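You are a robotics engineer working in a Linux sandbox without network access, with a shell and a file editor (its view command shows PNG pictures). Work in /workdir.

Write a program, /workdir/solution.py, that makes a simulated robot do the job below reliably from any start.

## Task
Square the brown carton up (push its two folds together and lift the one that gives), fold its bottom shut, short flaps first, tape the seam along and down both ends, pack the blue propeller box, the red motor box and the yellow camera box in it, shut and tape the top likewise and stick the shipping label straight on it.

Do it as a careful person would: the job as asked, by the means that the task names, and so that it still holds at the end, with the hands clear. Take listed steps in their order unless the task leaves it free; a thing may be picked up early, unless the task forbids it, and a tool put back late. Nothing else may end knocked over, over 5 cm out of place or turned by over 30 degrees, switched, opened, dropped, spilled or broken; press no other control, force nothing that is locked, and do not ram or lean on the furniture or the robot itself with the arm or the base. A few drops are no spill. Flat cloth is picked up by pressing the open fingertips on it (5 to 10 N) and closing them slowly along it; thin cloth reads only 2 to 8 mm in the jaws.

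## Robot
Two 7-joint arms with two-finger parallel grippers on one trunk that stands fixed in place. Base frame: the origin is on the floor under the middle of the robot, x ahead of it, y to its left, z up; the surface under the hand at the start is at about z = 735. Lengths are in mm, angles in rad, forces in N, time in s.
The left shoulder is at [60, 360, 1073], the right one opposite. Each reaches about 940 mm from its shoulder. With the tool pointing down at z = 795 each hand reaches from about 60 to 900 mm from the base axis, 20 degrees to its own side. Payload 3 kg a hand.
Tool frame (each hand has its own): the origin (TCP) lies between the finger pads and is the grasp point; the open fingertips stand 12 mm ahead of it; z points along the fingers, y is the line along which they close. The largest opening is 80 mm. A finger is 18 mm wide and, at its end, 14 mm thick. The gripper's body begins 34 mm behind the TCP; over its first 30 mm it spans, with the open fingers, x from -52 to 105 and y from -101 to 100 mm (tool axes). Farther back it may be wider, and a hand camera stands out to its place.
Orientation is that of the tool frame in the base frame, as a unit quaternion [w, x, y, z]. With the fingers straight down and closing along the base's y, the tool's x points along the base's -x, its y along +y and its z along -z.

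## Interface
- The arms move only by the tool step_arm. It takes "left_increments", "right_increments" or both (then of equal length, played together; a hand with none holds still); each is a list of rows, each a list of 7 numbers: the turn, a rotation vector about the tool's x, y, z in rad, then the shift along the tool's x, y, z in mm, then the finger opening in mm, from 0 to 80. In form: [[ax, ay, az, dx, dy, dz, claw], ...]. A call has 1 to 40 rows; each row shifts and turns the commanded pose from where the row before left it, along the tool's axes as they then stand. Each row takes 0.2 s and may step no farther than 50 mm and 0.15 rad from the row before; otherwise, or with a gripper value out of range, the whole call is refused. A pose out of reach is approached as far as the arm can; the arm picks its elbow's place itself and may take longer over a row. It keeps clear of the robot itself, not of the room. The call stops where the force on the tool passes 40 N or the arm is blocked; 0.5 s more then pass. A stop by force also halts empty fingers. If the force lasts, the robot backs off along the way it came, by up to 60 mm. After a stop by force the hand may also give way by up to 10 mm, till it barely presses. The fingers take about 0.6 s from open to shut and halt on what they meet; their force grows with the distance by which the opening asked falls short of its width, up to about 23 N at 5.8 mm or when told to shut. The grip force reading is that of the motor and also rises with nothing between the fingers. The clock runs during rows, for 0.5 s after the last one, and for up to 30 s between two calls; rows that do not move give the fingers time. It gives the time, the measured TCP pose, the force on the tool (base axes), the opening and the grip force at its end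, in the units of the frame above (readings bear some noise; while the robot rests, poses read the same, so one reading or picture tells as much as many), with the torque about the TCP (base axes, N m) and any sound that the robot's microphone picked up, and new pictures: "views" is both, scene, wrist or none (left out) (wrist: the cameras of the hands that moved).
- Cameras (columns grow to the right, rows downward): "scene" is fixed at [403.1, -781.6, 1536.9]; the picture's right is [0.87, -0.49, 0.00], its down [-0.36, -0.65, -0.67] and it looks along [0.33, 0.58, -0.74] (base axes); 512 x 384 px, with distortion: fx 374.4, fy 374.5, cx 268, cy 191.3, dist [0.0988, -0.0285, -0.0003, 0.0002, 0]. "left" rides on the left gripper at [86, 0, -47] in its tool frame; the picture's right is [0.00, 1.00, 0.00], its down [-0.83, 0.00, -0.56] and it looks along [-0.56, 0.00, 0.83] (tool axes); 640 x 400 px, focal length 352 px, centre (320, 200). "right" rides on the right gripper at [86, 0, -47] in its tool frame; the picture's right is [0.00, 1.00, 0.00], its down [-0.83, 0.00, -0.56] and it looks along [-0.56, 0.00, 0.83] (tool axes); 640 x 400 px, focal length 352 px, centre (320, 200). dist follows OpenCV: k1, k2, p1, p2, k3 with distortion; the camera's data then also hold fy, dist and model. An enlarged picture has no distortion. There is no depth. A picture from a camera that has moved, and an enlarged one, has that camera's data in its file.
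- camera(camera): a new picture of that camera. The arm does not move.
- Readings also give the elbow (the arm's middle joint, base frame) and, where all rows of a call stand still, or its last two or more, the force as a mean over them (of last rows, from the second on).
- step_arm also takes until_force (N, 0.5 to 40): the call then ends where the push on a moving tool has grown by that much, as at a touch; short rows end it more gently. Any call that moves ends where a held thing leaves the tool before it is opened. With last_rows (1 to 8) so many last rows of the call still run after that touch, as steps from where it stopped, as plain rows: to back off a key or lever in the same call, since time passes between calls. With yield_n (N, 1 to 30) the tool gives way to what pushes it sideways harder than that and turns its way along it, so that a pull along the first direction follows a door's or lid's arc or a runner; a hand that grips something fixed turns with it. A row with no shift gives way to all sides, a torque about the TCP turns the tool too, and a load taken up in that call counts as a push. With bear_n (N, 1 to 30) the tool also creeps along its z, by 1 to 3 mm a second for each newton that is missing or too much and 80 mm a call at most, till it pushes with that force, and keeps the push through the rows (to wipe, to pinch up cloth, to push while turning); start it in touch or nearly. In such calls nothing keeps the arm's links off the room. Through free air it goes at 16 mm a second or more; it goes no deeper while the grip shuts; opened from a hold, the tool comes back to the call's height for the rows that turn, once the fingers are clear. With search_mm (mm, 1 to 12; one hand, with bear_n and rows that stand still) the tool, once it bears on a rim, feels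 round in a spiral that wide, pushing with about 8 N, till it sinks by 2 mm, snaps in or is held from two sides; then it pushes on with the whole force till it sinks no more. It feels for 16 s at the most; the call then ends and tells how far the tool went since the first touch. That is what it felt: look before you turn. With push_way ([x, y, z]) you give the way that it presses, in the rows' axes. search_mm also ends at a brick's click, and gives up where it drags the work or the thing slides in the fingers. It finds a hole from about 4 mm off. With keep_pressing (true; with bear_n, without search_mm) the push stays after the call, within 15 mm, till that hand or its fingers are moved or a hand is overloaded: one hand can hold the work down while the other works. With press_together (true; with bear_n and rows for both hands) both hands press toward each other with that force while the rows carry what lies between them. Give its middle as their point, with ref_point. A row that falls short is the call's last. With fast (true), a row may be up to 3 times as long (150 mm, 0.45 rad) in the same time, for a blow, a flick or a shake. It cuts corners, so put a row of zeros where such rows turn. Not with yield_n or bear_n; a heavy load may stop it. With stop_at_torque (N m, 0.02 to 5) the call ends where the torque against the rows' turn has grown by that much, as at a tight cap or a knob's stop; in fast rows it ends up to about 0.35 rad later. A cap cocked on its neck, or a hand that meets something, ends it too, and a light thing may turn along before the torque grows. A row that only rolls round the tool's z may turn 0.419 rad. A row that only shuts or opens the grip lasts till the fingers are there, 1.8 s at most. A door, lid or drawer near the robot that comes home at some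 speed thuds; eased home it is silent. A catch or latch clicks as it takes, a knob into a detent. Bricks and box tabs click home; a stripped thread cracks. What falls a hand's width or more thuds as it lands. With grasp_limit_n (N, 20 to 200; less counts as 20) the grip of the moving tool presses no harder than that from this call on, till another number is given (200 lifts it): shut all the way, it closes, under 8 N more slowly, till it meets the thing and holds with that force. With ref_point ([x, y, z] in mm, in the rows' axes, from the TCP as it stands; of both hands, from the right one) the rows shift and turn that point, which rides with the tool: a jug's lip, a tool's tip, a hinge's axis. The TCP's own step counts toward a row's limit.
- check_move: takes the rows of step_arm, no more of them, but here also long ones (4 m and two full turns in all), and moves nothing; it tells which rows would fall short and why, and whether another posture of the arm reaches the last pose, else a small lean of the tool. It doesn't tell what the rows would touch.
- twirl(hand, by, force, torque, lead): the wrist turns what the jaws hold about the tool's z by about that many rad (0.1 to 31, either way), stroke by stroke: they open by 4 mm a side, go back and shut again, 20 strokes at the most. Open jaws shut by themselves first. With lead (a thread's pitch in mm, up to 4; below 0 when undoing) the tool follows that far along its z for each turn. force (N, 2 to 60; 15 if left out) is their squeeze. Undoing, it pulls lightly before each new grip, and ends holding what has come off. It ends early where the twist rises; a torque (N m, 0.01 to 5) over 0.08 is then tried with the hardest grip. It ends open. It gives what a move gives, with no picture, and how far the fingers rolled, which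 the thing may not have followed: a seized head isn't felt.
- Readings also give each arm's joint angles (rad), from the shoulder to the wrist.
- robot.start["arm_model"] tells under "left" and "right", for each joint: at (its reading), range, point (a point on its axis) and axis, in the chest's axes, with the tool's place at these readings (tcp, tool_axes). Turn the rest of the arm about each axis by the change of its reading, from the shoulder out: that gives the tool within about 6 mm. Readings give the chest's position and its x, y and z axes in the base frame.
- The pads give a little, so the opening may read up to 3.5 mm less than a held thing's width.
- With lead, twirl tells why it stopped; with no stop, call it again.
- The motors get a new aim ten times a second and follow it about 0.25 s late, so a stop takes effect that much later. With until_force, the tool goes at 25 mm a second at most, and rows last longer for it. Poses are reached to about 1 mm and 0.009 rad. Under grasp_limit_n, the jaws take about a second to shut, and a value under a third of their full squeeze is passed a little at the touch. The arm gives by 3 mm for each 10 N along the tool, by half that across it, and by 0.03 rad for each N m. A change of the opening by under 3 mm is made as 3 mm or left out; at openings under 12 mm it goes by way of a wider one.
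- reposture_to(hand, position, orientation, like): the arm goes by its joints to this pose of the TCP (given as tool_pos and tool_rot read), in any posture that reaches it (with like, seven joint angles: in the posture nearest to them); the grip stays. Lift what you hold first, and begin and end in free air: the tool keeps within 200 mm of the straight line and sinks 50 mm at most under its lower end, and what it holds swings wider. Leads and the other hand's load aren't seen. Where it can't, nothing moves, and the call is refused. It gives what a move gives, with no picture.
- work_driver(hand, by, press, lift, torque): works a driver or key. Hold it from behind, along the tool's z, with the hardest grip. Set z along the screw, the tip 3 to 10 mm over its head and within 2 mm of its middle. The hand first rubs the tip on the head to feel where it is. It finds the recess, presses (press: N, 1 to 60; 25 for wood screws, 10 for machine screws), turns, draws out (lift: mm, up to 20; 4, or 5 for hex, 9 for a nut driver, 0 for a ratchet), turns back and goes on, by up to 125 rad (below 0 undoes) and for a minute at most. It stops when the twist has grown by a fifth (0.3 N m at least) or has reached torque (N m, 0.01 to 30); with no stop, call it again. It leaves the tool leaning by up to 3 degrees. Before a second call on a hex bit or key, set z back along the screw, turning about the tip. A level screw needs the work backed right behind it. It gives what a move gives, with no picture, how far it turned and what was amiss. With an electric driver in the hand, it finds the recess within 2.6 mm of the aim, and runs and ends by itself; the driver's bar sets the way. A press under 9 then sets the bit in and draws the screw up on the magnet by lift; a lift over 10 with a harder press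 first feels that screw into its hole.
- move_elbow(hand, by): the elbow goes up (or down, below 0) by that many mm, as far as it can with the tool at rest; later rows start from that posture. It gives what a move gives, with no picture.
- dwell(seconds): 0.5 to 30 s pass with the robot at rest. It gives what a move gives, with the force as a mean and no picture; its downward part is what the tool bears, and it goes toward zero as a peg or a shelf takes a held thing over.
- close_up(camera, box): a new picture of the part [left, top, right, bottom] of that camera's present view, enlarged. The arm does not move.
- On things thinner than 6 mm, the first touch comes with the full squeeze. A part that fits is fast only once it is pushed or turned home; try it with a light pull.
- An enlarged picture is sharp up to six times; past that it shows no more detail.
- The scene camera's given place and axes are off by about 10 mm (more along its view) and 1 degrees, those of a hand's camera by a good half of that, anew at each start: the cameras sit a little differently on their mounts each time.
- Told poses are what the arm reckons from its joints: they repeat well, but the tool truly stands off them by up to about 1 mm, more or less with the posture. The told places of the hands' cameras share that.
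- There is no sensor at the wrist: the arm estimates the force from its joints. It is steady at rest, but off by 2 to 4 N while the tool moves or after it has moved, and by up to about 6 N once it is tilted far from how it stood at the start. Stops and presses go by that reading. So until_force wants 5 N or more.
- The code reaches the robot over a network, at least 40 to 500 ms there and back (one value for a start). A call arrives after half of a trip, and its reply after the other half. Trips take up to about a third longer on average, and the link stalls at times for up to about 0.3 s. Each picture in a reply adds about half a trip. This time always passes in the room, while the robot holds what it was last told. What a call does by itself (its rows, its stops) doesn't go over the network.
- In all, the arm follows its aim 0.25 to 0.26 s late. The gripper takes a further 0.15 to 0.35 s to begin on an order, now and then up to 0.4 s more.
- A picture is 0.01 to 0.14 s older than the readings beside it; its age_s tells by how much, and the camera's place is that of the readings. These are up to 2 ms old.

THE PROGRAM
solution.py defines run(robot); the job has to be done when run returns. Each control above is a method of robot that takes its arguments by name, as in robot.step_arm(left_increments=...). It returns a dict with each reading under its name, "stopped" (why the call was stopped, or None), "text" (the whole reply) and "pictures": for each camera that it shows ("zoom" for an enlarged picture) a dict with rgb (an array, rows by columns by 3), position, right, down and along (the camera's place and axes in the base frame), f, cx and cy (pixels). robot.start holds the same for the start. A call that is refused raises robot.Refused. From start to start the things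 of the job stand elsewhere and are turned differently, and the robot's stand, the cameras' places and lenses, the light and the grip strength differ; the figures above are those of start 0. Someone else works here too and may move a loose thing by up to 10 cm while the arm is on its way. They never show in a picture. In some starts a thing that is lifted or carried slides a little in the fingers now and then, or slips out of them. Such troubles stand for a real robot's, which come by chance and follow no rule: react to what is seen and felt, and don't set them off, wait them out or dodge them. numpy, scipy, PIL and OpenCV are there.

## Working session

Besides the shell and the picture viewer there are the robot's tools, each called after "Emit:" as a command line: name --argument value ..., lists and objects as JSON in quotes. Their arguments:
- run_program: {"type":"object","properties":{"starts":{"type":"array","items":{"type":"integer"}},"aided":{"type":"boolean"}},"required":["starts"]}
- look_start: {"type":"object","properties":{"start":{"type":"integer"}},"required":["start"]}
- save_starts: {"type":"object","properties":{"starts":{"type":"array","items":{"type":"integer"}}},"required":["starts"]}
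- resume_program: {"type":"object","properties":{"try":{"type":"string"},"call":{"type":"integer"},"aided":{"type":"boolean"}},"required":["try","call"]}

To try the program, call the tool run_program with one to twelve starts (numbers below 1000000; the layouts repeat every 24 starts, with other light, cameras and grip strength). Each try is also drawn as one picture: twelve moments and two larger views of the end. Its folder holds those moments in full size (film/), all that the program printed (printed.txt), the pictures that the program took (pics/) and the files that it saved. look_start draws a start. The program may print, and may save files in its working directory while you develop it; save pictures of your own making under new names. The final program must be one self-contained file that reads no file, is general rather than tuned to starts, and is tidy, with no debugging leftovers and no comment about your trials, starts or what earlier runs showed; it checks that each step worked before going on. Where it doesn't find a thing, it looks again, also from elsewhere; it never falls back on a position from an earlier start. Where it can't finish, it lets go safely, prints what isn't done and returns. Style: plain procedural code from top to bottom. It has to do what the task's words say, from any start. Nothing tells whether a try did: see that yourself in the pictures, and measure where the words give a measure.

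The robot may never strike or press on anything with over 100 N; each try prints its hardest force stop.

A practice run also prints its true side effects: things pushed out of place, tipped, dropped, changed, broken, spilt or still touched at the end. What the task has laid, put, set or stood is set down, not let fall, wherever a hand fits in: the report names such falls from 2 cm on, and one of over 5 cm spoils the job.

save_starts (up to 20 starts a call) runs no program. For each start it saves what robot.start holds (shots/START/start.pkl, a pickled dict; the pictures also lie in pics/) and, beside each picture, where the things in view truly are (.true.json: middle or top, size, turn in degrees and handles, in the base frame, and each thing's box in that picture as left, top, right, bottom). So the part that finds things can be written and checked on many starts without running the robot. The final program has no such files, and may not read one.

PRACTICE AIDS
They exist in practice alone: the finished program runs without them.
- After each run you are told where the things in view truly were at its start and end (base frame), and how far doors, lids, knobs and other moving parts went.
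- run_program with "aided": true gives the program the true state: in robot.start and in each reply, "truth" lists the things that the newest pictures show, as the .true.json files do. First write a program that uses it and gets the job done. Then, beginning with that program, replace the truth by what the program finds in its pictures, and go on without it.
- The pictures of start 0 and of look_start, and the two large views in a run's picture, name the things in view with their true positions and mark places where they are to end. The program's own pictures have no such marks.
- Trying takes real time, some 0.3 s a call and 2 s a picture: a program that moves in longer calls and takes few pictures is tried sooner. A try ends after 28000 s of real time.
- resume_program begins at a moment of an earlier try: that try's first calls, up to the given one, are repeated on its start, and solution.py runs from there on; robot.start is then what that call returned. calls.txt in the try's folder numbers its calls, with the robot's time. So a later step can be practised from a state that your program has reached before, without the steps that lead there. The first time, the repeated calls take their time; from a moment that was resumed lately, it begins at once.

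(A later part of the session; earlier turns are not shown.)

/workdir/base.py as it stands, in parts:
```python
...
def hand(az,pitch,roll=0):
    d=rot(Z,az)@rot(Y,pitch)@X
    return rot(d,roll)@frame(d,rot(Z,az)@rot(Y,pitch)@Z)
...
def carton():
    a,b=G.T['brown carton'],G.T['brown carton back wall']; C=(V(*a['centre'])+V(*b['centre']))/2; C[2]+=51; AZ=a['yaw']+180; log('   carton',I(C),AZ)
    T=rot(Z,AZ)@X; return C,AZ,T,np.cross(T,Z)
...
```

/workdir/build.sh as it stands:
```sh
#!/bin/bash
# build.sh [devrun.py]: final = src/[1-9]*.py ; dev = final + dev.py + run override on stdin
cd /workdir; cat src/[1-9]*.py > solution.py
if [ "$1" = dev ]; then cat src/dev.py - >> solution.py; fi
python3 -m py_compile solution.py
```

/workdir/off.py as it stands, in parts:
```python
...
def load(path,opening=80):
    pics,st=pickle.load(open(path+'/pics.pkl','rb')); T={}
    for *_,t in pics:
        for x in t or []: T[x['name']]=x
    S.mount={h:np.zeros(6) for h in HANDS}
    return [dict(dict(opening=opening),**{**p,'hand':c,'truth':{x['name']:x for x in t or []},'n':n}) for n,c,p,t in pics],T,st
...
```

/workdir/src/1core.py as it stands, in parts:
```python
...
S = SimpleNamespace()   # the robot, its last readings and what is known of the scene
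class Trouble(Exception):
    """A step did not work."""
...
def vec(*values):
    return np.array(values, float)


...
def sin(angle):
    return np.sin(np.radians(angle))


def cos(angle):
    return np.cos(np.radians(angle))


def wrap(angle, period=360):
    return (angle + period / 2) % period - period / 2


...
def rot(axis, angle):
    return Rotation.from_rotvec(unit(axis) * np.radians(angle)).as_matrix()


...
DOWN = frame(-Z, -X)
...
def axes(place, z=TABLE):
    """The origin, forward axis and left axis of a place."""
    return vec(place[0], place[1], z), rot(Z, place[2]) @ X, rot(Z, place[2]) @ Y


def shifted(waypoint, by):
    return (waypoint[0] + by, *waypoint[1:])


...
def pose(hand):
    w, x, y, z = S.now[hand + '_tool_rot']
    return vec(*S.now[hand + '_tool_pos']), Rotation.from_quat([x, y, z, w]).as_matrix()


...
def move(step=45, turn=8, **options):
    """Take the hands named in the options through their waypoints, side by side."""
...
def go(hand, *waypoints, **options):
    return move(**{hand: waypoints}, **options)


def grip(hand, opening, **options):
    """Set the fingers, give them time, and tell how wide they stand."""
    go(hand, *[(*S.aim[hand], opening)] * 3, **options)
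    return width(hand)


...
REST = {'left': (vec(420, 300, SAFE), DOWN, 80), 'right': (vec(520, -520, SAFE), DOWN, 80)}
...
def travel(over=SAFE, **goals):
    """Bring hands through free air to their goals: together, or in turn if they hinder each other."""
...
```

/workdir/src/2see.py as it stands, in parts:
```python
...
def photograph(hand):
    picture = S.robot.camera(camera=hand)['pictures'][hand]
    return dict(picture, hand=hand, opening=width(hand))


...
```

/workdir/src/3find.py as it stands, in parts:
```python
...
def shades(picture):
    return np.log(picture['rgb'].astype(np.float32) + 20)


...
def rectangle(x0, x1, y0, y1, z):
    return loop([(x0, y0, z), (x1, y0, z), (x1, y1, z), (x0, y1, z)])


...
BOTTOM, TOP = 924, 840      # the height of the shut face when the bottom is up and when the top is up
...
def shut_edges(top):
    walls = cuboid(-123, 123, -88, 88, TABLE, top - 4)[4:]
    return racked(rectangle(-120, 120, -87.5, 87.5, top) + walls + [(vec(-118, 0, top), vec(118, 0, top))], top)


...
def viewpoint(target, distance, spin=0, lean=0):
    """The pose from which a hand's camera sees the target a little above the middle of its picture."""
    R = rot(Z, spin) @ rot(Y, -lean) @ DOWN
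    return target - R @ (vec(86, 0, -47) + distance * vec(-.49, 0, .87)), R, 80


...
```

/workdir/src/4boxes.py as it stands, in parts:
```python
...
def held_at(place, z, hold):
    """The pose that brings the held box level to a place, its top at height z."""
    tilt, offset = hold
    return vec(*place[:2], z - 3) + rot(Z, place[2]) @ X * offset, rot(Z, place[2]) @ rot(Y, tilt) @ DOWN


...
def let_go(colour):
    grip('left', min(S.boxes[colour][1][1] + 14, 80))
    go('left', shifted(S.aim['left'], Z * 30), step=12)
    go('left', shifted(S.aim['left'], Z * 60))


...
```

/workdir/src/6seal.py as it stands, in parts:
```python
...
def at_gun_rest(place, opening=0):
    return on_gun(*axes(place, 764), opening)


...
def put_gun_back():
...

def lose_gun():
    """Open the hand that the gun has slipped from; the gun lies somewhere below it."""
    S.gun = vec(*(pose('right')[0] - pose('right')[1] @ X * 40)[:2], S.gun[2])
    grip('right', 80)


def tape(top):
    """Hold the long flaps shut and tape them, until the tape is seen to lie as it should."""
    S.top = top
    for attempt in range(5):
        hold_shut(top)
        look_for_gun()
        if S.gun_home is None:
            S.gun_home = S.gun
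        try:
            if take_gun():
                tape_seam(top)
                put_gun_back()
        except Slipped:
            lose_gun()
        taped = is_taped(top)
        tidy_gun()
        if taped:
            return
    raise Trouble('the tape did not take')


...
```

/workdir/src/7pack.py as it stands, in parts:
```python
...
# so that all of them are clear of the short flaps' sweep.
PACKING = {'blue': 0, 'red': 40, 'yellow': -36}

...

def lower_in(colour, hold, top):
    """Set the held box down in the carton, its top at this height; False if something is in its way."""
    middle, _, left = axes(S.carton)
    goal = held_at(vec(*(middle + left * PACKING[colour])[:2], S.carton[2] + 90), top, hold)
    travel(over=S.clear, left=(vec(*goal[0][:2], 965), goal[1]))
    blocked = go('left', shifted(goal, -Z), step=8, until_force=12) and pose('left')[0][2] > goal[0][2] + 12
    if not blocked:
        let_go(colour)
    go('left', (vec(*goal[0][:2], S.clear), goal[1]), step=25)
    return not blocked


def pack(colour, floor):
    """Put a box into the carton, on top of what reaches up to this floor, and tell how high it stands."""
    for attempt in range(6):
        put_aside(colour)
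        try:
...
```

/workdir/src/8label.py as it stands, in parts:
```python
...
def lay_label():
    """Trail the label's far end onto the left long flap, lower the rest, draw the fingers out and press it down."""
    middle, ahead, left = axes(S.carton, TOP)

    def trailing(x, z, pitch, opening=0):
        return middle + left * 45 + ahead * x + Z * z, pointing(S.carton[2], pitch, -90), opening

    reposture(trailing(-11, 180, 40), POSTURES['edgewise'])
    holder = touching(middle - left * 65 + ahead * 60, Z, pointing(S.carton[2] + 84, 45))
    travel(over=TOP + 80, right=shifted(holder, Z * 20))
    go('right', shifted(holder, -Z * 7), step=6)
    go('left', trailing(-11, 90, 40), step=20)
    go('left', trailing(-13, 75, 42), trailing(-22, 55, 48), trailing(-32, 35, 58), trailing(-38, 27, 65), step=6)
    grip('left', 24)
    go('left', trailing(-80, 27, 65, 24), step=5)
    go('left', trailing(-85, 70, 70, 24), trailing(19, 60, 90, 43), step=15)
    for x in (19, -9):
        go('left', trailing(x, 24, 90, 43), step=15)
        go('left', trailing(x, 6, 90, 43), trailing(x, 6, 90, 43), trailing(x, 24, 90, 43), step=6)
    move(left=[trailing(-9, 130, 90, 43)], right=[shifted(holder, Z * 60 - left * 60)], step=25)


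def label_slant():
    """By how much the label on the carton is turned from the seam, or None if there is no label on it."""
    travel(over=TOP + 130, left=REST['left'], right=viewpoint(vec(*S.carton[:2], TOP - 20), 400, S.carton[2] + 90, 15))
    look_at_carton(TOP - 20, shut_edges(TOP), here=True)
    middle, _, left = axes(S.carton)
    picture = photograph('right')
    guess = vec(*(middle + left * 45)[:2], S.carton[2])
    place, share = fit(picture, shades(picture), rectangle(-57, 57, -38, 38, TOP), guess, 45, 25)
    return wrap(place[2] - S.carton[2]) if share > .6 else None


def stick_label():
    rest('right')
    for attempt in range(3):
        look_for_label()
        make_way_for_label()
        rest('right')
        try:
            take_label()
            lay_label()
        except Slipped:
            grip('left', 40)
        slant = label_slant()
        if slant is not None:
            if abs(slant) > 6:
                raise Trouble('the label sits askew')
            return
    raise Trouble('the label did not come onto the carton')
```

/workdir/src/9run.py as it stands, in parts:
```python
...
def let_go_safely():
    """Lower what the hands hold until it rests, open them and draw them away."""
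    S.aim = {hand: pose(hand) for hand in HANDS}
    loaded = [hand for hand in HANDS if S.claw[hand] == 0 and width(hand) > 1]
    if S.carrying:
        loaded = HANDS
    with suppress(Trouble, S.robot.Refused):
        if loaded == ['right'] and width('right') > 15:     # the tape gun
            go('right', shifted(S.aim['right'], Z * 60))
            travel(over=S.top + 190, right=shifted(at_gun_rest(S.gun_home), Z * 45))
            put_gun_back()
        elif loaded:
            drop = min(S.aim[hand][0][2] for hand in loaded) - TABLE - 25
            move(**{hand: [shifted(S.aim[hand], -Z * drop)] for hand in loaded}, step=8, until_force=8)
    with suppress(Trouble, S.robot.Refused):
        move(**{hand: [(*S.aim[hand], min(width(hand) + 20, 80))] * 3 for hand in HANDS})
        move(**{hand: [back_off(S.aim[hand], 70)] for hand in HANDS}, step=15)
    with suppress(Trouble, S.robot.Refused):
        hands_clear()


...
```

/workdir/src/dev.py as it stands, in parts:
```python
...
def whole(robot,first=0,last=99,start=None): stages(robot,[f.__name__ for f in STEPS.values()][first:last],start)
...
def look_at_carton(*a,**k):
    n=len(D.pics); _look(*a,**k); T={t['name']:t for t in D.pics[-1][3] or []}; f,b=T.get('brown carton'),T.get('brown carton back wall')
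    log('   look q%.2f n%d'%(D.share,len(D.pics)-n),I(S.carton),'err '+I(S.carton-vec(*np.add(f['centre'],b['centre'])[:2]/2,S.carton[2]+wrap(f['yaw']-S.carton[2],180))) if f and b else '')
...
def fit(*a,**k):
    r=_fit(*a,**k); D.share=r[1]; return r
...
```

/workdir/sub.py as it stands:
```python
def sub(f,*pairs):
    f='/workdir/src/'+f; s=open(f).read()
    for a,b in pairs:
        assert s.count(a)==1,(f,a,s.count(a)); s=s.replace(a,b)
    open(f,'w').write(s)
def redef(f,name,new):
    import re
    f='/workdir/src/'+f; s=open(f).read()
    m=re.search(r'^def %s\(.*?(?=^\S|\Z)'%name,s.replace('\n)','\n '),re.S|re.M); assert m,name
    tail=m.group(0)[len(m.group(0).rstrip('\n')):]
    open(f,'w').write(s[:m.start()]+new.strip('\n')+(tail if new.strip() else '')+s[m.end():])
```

View /workdir/v/a.png

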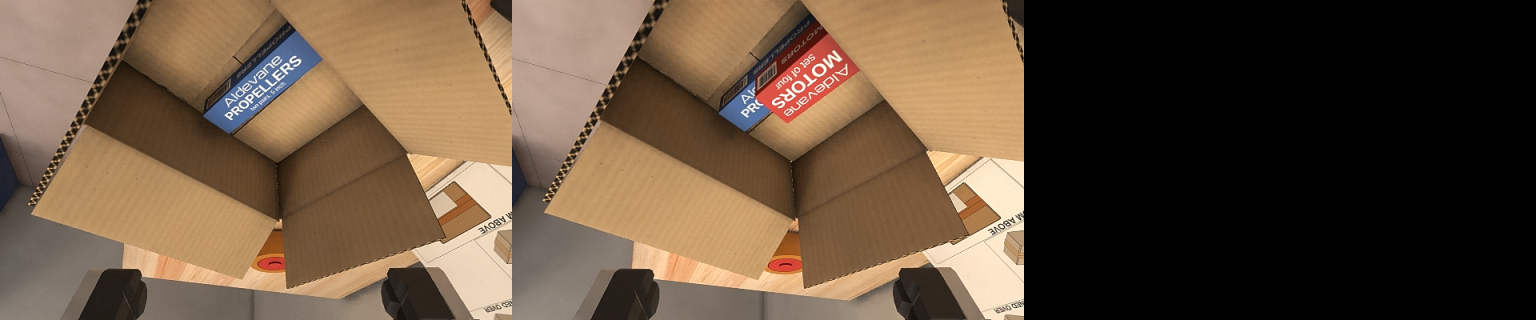

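```bash
cd /workdir; python3 - <<'E'
from sub import *
sub('7pack.py',("PACKING = {'blue': 0, 'red': 40, 'yellow': -36}","PACKING = {'blue': 0, 'red': 38, 'yellow': -42}"))
redef('7pack.py','lower_in','''def lower_in(colour, hold, top):
    """Set the held box down in the carton, its top at this height; False if something stays in its way."""
    middle, _, left = axes(S.carton)
    p, R = held_at(vec(*(middle + left * PACKING[colour])[:2], S.carton[2] + 90), top, hold)
    travel(over=S.clear, left=(vec(*p[:2], 965), R))
    for aside in (0, -7, 7):
        goal = p + left * aside - Z
        blocked = go('left', (vec(*goal[:2], S.aim['left'][0][2]), R), (goal, R), step=8, until_force=12)
        blocked = blocked and pose('left')[0][2] > p[2] + 12
        if not blocked:
            let_go(colour)
            break
        go('left', shifted(S.aim['left'], Z * 15))
    go('left', (vec(*goal[:2], S.clear), R), step=25)
    return not blocked
''')
E
grep -n "^==" runs/098_start36/log.txt | tail -3; tail -42 runs/098_start36/log.txt | sed 's/  */ /g' | cut -c1-170; for r in runs/098_*; do python3 - $r <<'E'
import sys,pickle,numpy as np
pics,st=pickle.load(open(sys.argv[1]+'/pics.pkl','rb'))
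T={t['name']:t for t in pics[-1][3]}
if 'shipping label' in T and T['shipping label']['centre'][2]>830:
    c=st['carton']; a=np.radians(c[2]); d=np.array(T['shipping label']['centre'][:2])-c[:2]
    print(sys.argv[1],c.round(),round(d@[np.cos(a),np.sin(a)]),round(d@[-np.sin(a),np.cos(a)]),round((T['shipping label']['yaw']-c[2])%180-90,1),T['shipping label']['centre'][2],T['shipping label']['tilt'])
E
done
```

```text
316:== tape_top call 332 t=1001
355:== stick_label call 371 t=1106
359:== hands_clear call 373 t=1114
#334 l(674,-38,1022) e(0,0,0) F(-2,2,2) g80 
#336 r(657,-331,1082) e(0,0,0) F(0,0,0) g80 
 look q0.79 n1 (584,-161,23) err (0,-1,0)
#338 l(420,300,1090) e(0,0,0) F(0,0,2) g80 
#339 r(584,-161,864) e(-1,0,0) F(0,3,0) g80 
#340 r(584,-162,852) e(0,-1,9) F(-7,0,19) g80 
#341 r(566,-244,852) e(4,2,8) F(3,5,19) g79 
#342 r(562,-247,878) e(-1,-1,-1) F(-1,2,-1) g80 
#343 r(564,-425,1082) e(1,-1,0) F(-1,1,1) g80 
 look q0.74 n1 (565,-243,3) err (-1,-1,0)
#345 r(521,-521,1091) e(1,-1,1) F(0,2,1) g80 
#346 l(420,300,1090) e(0,0,0) F(0,2,1) g56 
#347 l(670,-77,1020) e(250,-377,-70) F(-4,4,3) g56 
#348 l(733,-60,831) e(1,0,0) F(-4,3,2) g56 
#349 l(767,-50,830) e(1,0,0) F(-4,2,4) g56 
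#350 l(762,-52,835) e(0,0,0) F(-4,2,2) g0 
#351 l(724,-62,934) e(-1,0,1) F(-4,2,1) g0 
#352 l(724,-61,968) e(0,0,1) F(-4,4,2) g0 
#353 l(724,-61,1020) e(0,1,0) F(-2,2,1) g0 
#354 l(552,-199,1020) e(-172,-137,0) F(-4,2,2) g0 
#355 r(627,-314,875) e(0,0,0) F(0,2,3) g0 
#356 r(628,-314,854) e(0,-1,6) F(-5,1,15) g0 
#357 l(551,-199,930) e(-1,0,0) F(-2,1,1) g0 
#358 l(528,-199,871) e(3,1,4) F(5,1,7) g1 
#359 l(528,-199,872) e(4,1,5) F(-4,3,0) g24 
#360 l(482,-201,868) e(-1,1,0) F(-3,0,2) g24 
#361 l(582,-197,900) e(0,0,0) F(-1,1,1) g43 
#362 l(581,-197,864) e(0,0,0) F(-2,3,2) g43 
#363 l(581,-197,864) e(0,0,0) F(-1,1,2) g43 
#364 l(554,-198,865) e(0,0,1) F(-2,2,1) g43 
#365 l(553,-199,864) e(-1,0,0) F(-1,2,0) g43 
#366 l(554,-198,970) e(0,0,0) F(-2,2,0) g43 r(631,-374,915) e(0,0,0) F(-2,2,1) g0 
#367 l(421,301,1089) e(1,1,-1) F(-2,1,2) g80 r(575,-427,1083) e(1,0,0) F(-1,1,0) g80 
#368 l(420,300,1090) e(0,0,0) F(1,1,1) g80 
 look q0.80 n1 (567,-244,2) err (0,0,0)
 T (573,-330,787,-178,90) btF=90 ftF=90 ltF=94 lW=88 rtF=93
 carton est [ 566.7 -243.9 2.5] true front ([573.0, -330.0, 787.0], -178.0) back [561.0, -157.0, 787.0]
== stick_label call 371 t=1106
#372 l(420,301,1090) e(0,1,0) F(-1,2,1) g80 r(521,-520,1090) e(1,0,0) F(0,2,1) g80 
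 T
 carton est [ 566.7 -243.9 2.5] true front ([573.0, -330.0, 787.0], -178.0) back [561.0, -157.0, 787.0]
== hands_clear call 373 t=1114
runs/098_start26 [ 599. -122.   23.] 2 46 0.0 840.0 0
runs/098_start28 [ 635. -128.   15.] -1 46 0.1 840.0 0
runs/098_start30 [ 635. -184.    8.] -2 43 -0.2 840.0 0
runs/098_start31 [ 635. -138.   17.] 14 48 -0.6 840.0 0
runs/098_start32 [ 635. -127.   15.] -1 43 0.3 840.0 0
runs/098_start33 [ 636. -139.   16.] -3 44 0.1 840.0 0
runs/098_start36 [ 567. -244.    2.] 50 44 -0.5 840.0 0
runs/098_start38 [693. -81.   2.] 2 42 -1.0 840.0 0
runs/098_start39 [ 670. -147.   10.] -1 45 0.3 840.0 0
```

```bash
cd /workdir; python3 - <<'E'
from sub import *
sub('8label.py',('''    """Trail the label's far end onto the left long flap, lower the rest, draw the fingers out and press it down."""''',
'''    """Trail the label's far end onto the left long flap, lower the rest and draw the fingers out."""'''),
('''    go('left', trailing(-85, 70, 70, 24), trailing(19, 60, 90, 43), step=15)
    for x in (19, -9):
        go('left', trailing(x, 24, 90, 43), step=15)
        go('left', trailing(x, 6, 90, 43), trailing(x, 6, 90, 43), trailing(x, 24, 90, 43), step=6)
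    move(left=[trailing(-9, 130, 90, 43)], right=[shifted(holder, Z * 60 - left * 60)], step=25)
''','''    go('left', trailing(-85, 70, 70, 24), trailing(-9, 90, 90, 43), step=15)
    move(left=[trailing(-9, 130, 90, 43)], right=[shifted(holder, Z * 60 - left * 60)], step=25)
'''))
redef('8label.py','label_slant','''def label_on_carton():
    """The place of the label on the carton, or None if it is not there."""
    travel(over=TOP + 130, left=REST['left'], right=viewpoint(vec(*S.carton[:2], TOP - 20), 400, S.carton[2] + 90, 15))
    look_at_carton(TOP - 20, shut_edges(TOP), here=True)
    middle, _, left = axes(S.carton)
    picture = photograph('right')
    guess = vec(*(middle + left * 45)[:2], S.carton[2])
    place, share = fit(picture, shades(picture), rectangle(-57, 57, -38, 38, TOP), guess, 65, 25)
    return place if share > .6 else None


def press_label(place):
    """Press the label down at its ends and in its middle with the right hand's fingertips."""
    middle, ahead, _ = axes(place, TOP)

    def pressing(x, z):
        return middle + ahead * x + Z * z, rot(Z, place[2] + 90) @ DOWN, 43

    travel(over=TOP + 70, right=pressing(16, 24))
    for x in (16, -16):
        go('right', pressing(x, 24), pressing(x, 6), pressing(x, 6), pressing(x, 24), step=6)
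''')
sub('8label.py',('''        slant = label_slant()
        if slant is not None:
            if abs(slant) > 6:
                raise Trouble('the label sits askew')
            return
''','''        place = label_on_carton()
        if place is not None:
            press_label(place)
            place = label_on_carton()
            if place is None or abs(wrap(place[2] - S.carton[2])) > 6:
                raise Trouble('the label does not sit straight')
            return
'''))
redef('6seal.py','lose_gun','''def free_right_hand():
    """After a mishap, put the gun back if it is still held; if it has slipped, it lies somewhere below the hand."""
    if S.claw['right'] == 0 and grip('right', 0) > 15:
        go('right', shifted(S.aim['right'], Z * 60))
        travel(over=S.top + 190, right=shifted(at_gun_rest(S.gun_home), Z * 45))
        put_gun_back()
    else:
        S.gun = vec(*(pose('right')[0] - pose('right')[1] @ X * 40)[:2], S.gun[2])
        grip('right', 80)
''')
s=open('src/6seal.py').read().replace('''        except Slipped:
            lose_gun()''','''        except (Slipped, Blocked):
            free_right_hand()'''); open('src/6seal.py','w').write(s)
sub('9run.py',('''            go('right', shifted(S.aim['right'], Z * 60))
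            travel(over=S.top + 190, right=shifted(at_gun_rest(S.gun_home), Z * 45))
            put_gun_back()
''','''            free_right_hand()
'''))
E
./build.sh dev <<'E'
def run(robot): whole(robot,9,99,'/workdir/runs/098_start36/mark_tape_top.pkl')
E
```

```text
(no output)
```

Emit:
resume_program --try "098_start36" --call 332 --aided true

```text
start 36: the program ran to its end; ended at 1127 s after 48 calls; force stops 0; side effects: none; picture: runs/101_start36/film.png
truly, at the start (base frame, mm): brown carton middle [652.0, -280.0, 737.0], turned -102.0 degrees; blue propeller box middle [628.0, 103.0, 750.0], turned 33.0 degrees; brown carton inside top [608.0, -270.0, 823.0], turned -102.0 degrees; red motor box middle [564.0, 0.0, 752.0], turned 4.0 degrees; yellow camera box middle [672.0, -52.0, 752.0], turned -147.0 degrees; shipping label middle [809.0, -38.0, 810.0], turned -74.0 degrees; brown carton front bottom flap middle [560.0, -260.0, 737.0], turned to 0.0 degrees (shut 90.0, open 0.0); brown carton back bottom flap middle [525.0, -426.0, 747.0], turned to 0.0 degrees (shut 90.0, open 0.0); brown carton left bottom flap middle [571.0, -227.0, 744.0], turned to 0.0 degrees (shut 90.0, open 0.0); brown carton right bottom flap middle [521.0, -462.0, 740.0], turned to -0.0 degrees (shut 90.0, open 0.0); brown carton back wall middle [616.0, -446.0, 747.0], turned to 178.0 degrees (shut 90.0, open 0.0); brown carton left wall middle [659.0, -245.0, 744.0], turned to 2.0 degrees (shut 90.0, open 0.0); brown carton right wall middle [609.0, -480.0, 740.0], turned to 2.0 degrees (shut 90.0, open 0.0); brown carton front top flap middle [744.0, -299.0, 737.0], turned to 0.0 degrees (shut 90.0, open 0.0); brown carton left top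 flap middle [747.0, -264.0, 744.0], turned to 0.0 degrees (shut 90.0, open 0.0); brown carton back top flap middle [708.0, -465.0, 747.0], turned to 0.0 degrees (shut 90.0, open 0.0)
truly, at the end (base frame, mm): brown carton middle [576.0, -326.0, 787.0], turned -176.0 degrees; shipping label middle [559.0, -197.0, 840.0], turned -86.0 degrees; brown carton front top flap middle [573.0, -283.0, 838.0], turned to 90.3 degrees (shut 90.0, open 0.0); brown carton right top flap middle [488.0, -245.0, 832.0], turned to 93.3 degrees (shut 90.0, open 0.0); red tape gun middle [660.0, -666.0, 764.0], turned -3.0 degrees; brown carton left top flap middle [645.0, -236.0, 831.0], turned to 94.3 degrees (shut 90.0, open 0.0); brown carton back top flap middle [560.0, -197.0, 838.0], turned to 90.3 degrees (shut 90.0, open 0.0); brown carton right wall middle [445.0, -249.0, 787.0], turned to 87.7 degrees (shut 90.0, open 0.0)
truly, parts that move: brown carton front bottom flap turns from 90 (shut) to 0 (open) degrees: 0 at the start, 0 to 90.3 on the way, 90 at the end; brown carton back bottom flap turns from 90 (shut) to 0 (open) degrees: 0 at the start, -2.8 to 90.3 on the way, 90 at the end; brown carton left bottom flap turns from 90 (shut) to 0 (open) degrees: 0 at the start, 0 to 171.9 on the way, 89.7 at the end; brown carton right bottom flap turns from 90 (shut) to 0 (open) degrees: -0 at the start, -0 to 168.9 on the way, 89.7 at the end; brown carton back wall turns from 90 (shut) to 0 (open) degrees: 178 at the start, 87.7 to 178 on the way, 92.3 at the end; brown carton left wall turns from 90 (shut) to 0 (open) degrees: 2 at the start, 2 to 92.3 on the way, 87.7 at the end; brown carton right wall turns from 90 (shut) to 0 (open) degrees: 2 at the start,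 2 to 92.3 on the way, 87.7 at the end; brown carton front top flap turns from 90 (shut) to 0 (open) degrees: 0 at the start, -97.2 to 90.4 on the way, 90.3 at the end
```

```bash
cd /workdir; tail -30 runs/101_start36/log.txt | sed 's/  */ /g' | cut -c1-170
```

```text
#353 l(762,-50,835) e(0,1,0) F(-2,1,1) g0 
#354 l(724,-61,934) e(0,1,1) F(-3,3,1) g0 
#355 l(724,-61,968) e(-1,1,0) F(-3,2,1) g0 
#356 l(724,-61,1020) e(0,1,0) F(-3,2,2) g0 
#357 l(551,-197,1020) e(-173,-135,0) F(-3,1,1) g0 
#358 r(630,-310,873) e(0,-1,-2) F(0,2,2) g0 
#359 r(630,-310,875) e(0,-1,0) F(-1,3,1) g0 
#360 r(630,-309,854) e(0,0,6) F(-9,1,18) g0 
#361 l(549,-196,930) e(-1,0,0) F(-2,2,2) g0 
#362 l(525,-198,870) e(1,0,3) F(2,2,6) g0 
#363 l(524,-198,870) e(1,1,4) F(-2,2,1) g24 
#364 l(480,-202,868) e(-2,0,1) F(0,1,1) g24 
#365 l(551,-196,930) e(-2,1,0) F(-3,1,2) g43 
#366 l(552,-196,970) e(-1,0,0) F(-2,2,1) g43 r(634,-369,915) e(0,0,1) F(-1,3,0) g0 
#367 l(423,300,1089) e(3,0,-1) F(-2,1,1) g80 r(578,-424,1083) e(-2,1,0) F(-1,0,2) g80 
#368 l(420,301,1090) e(0,1,0) F(-2,0,1) g80 
#369 r(580,-424,1083) e(0,0,0) F(-1,0,1) g80 
 look q0.86 n1 (566,-240,5) err (0,0,1)
#372 r(575,-196,864) e(0,0,0) F(0,2,0) g43 
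#373 r(575,-197,864) e(0,0,0) F(0,1,0) g43 
#374 r(543,-200,864) e(0,-1,0) F(-1,1,0) g43 
#375 l(420,301,1090) e(0,1,0) F(-1,0,0) g80 r(581,-424,1082) e(0,0,0) F(0,1,1) g80 
 look q0.87 n1 (566,-241,5) err (0,-1,1)
 T (576,-326,787,-176,90) btF=90 ftF=90 ltF=94 lW=88 rtF=93
 carton est [ 565.8 -240.6 4.6] true front ([576.0, -326.0, 787.0], -176.0) back [556.0, -154.0, 787.0]
== stick_label call 378 t=1119
#379 l(420,301,1090) e(0,1,0) F(-2,2,1) g80 r(520,-520,1090) e(0,0,0) F(-1,2,0) g80 
 T
 carton est [ 565.8 -240.6 4.6] true front ([576.0, -326.0, 787.0], -176.0) back [556.0, -154.0, 787.0]
== hands_clear call 380 t=1126
```

```bash
cd /workdir; ./build.sh dev <<'E'
def run(robot): whole(robot)
E
```

```text
(no output)
```

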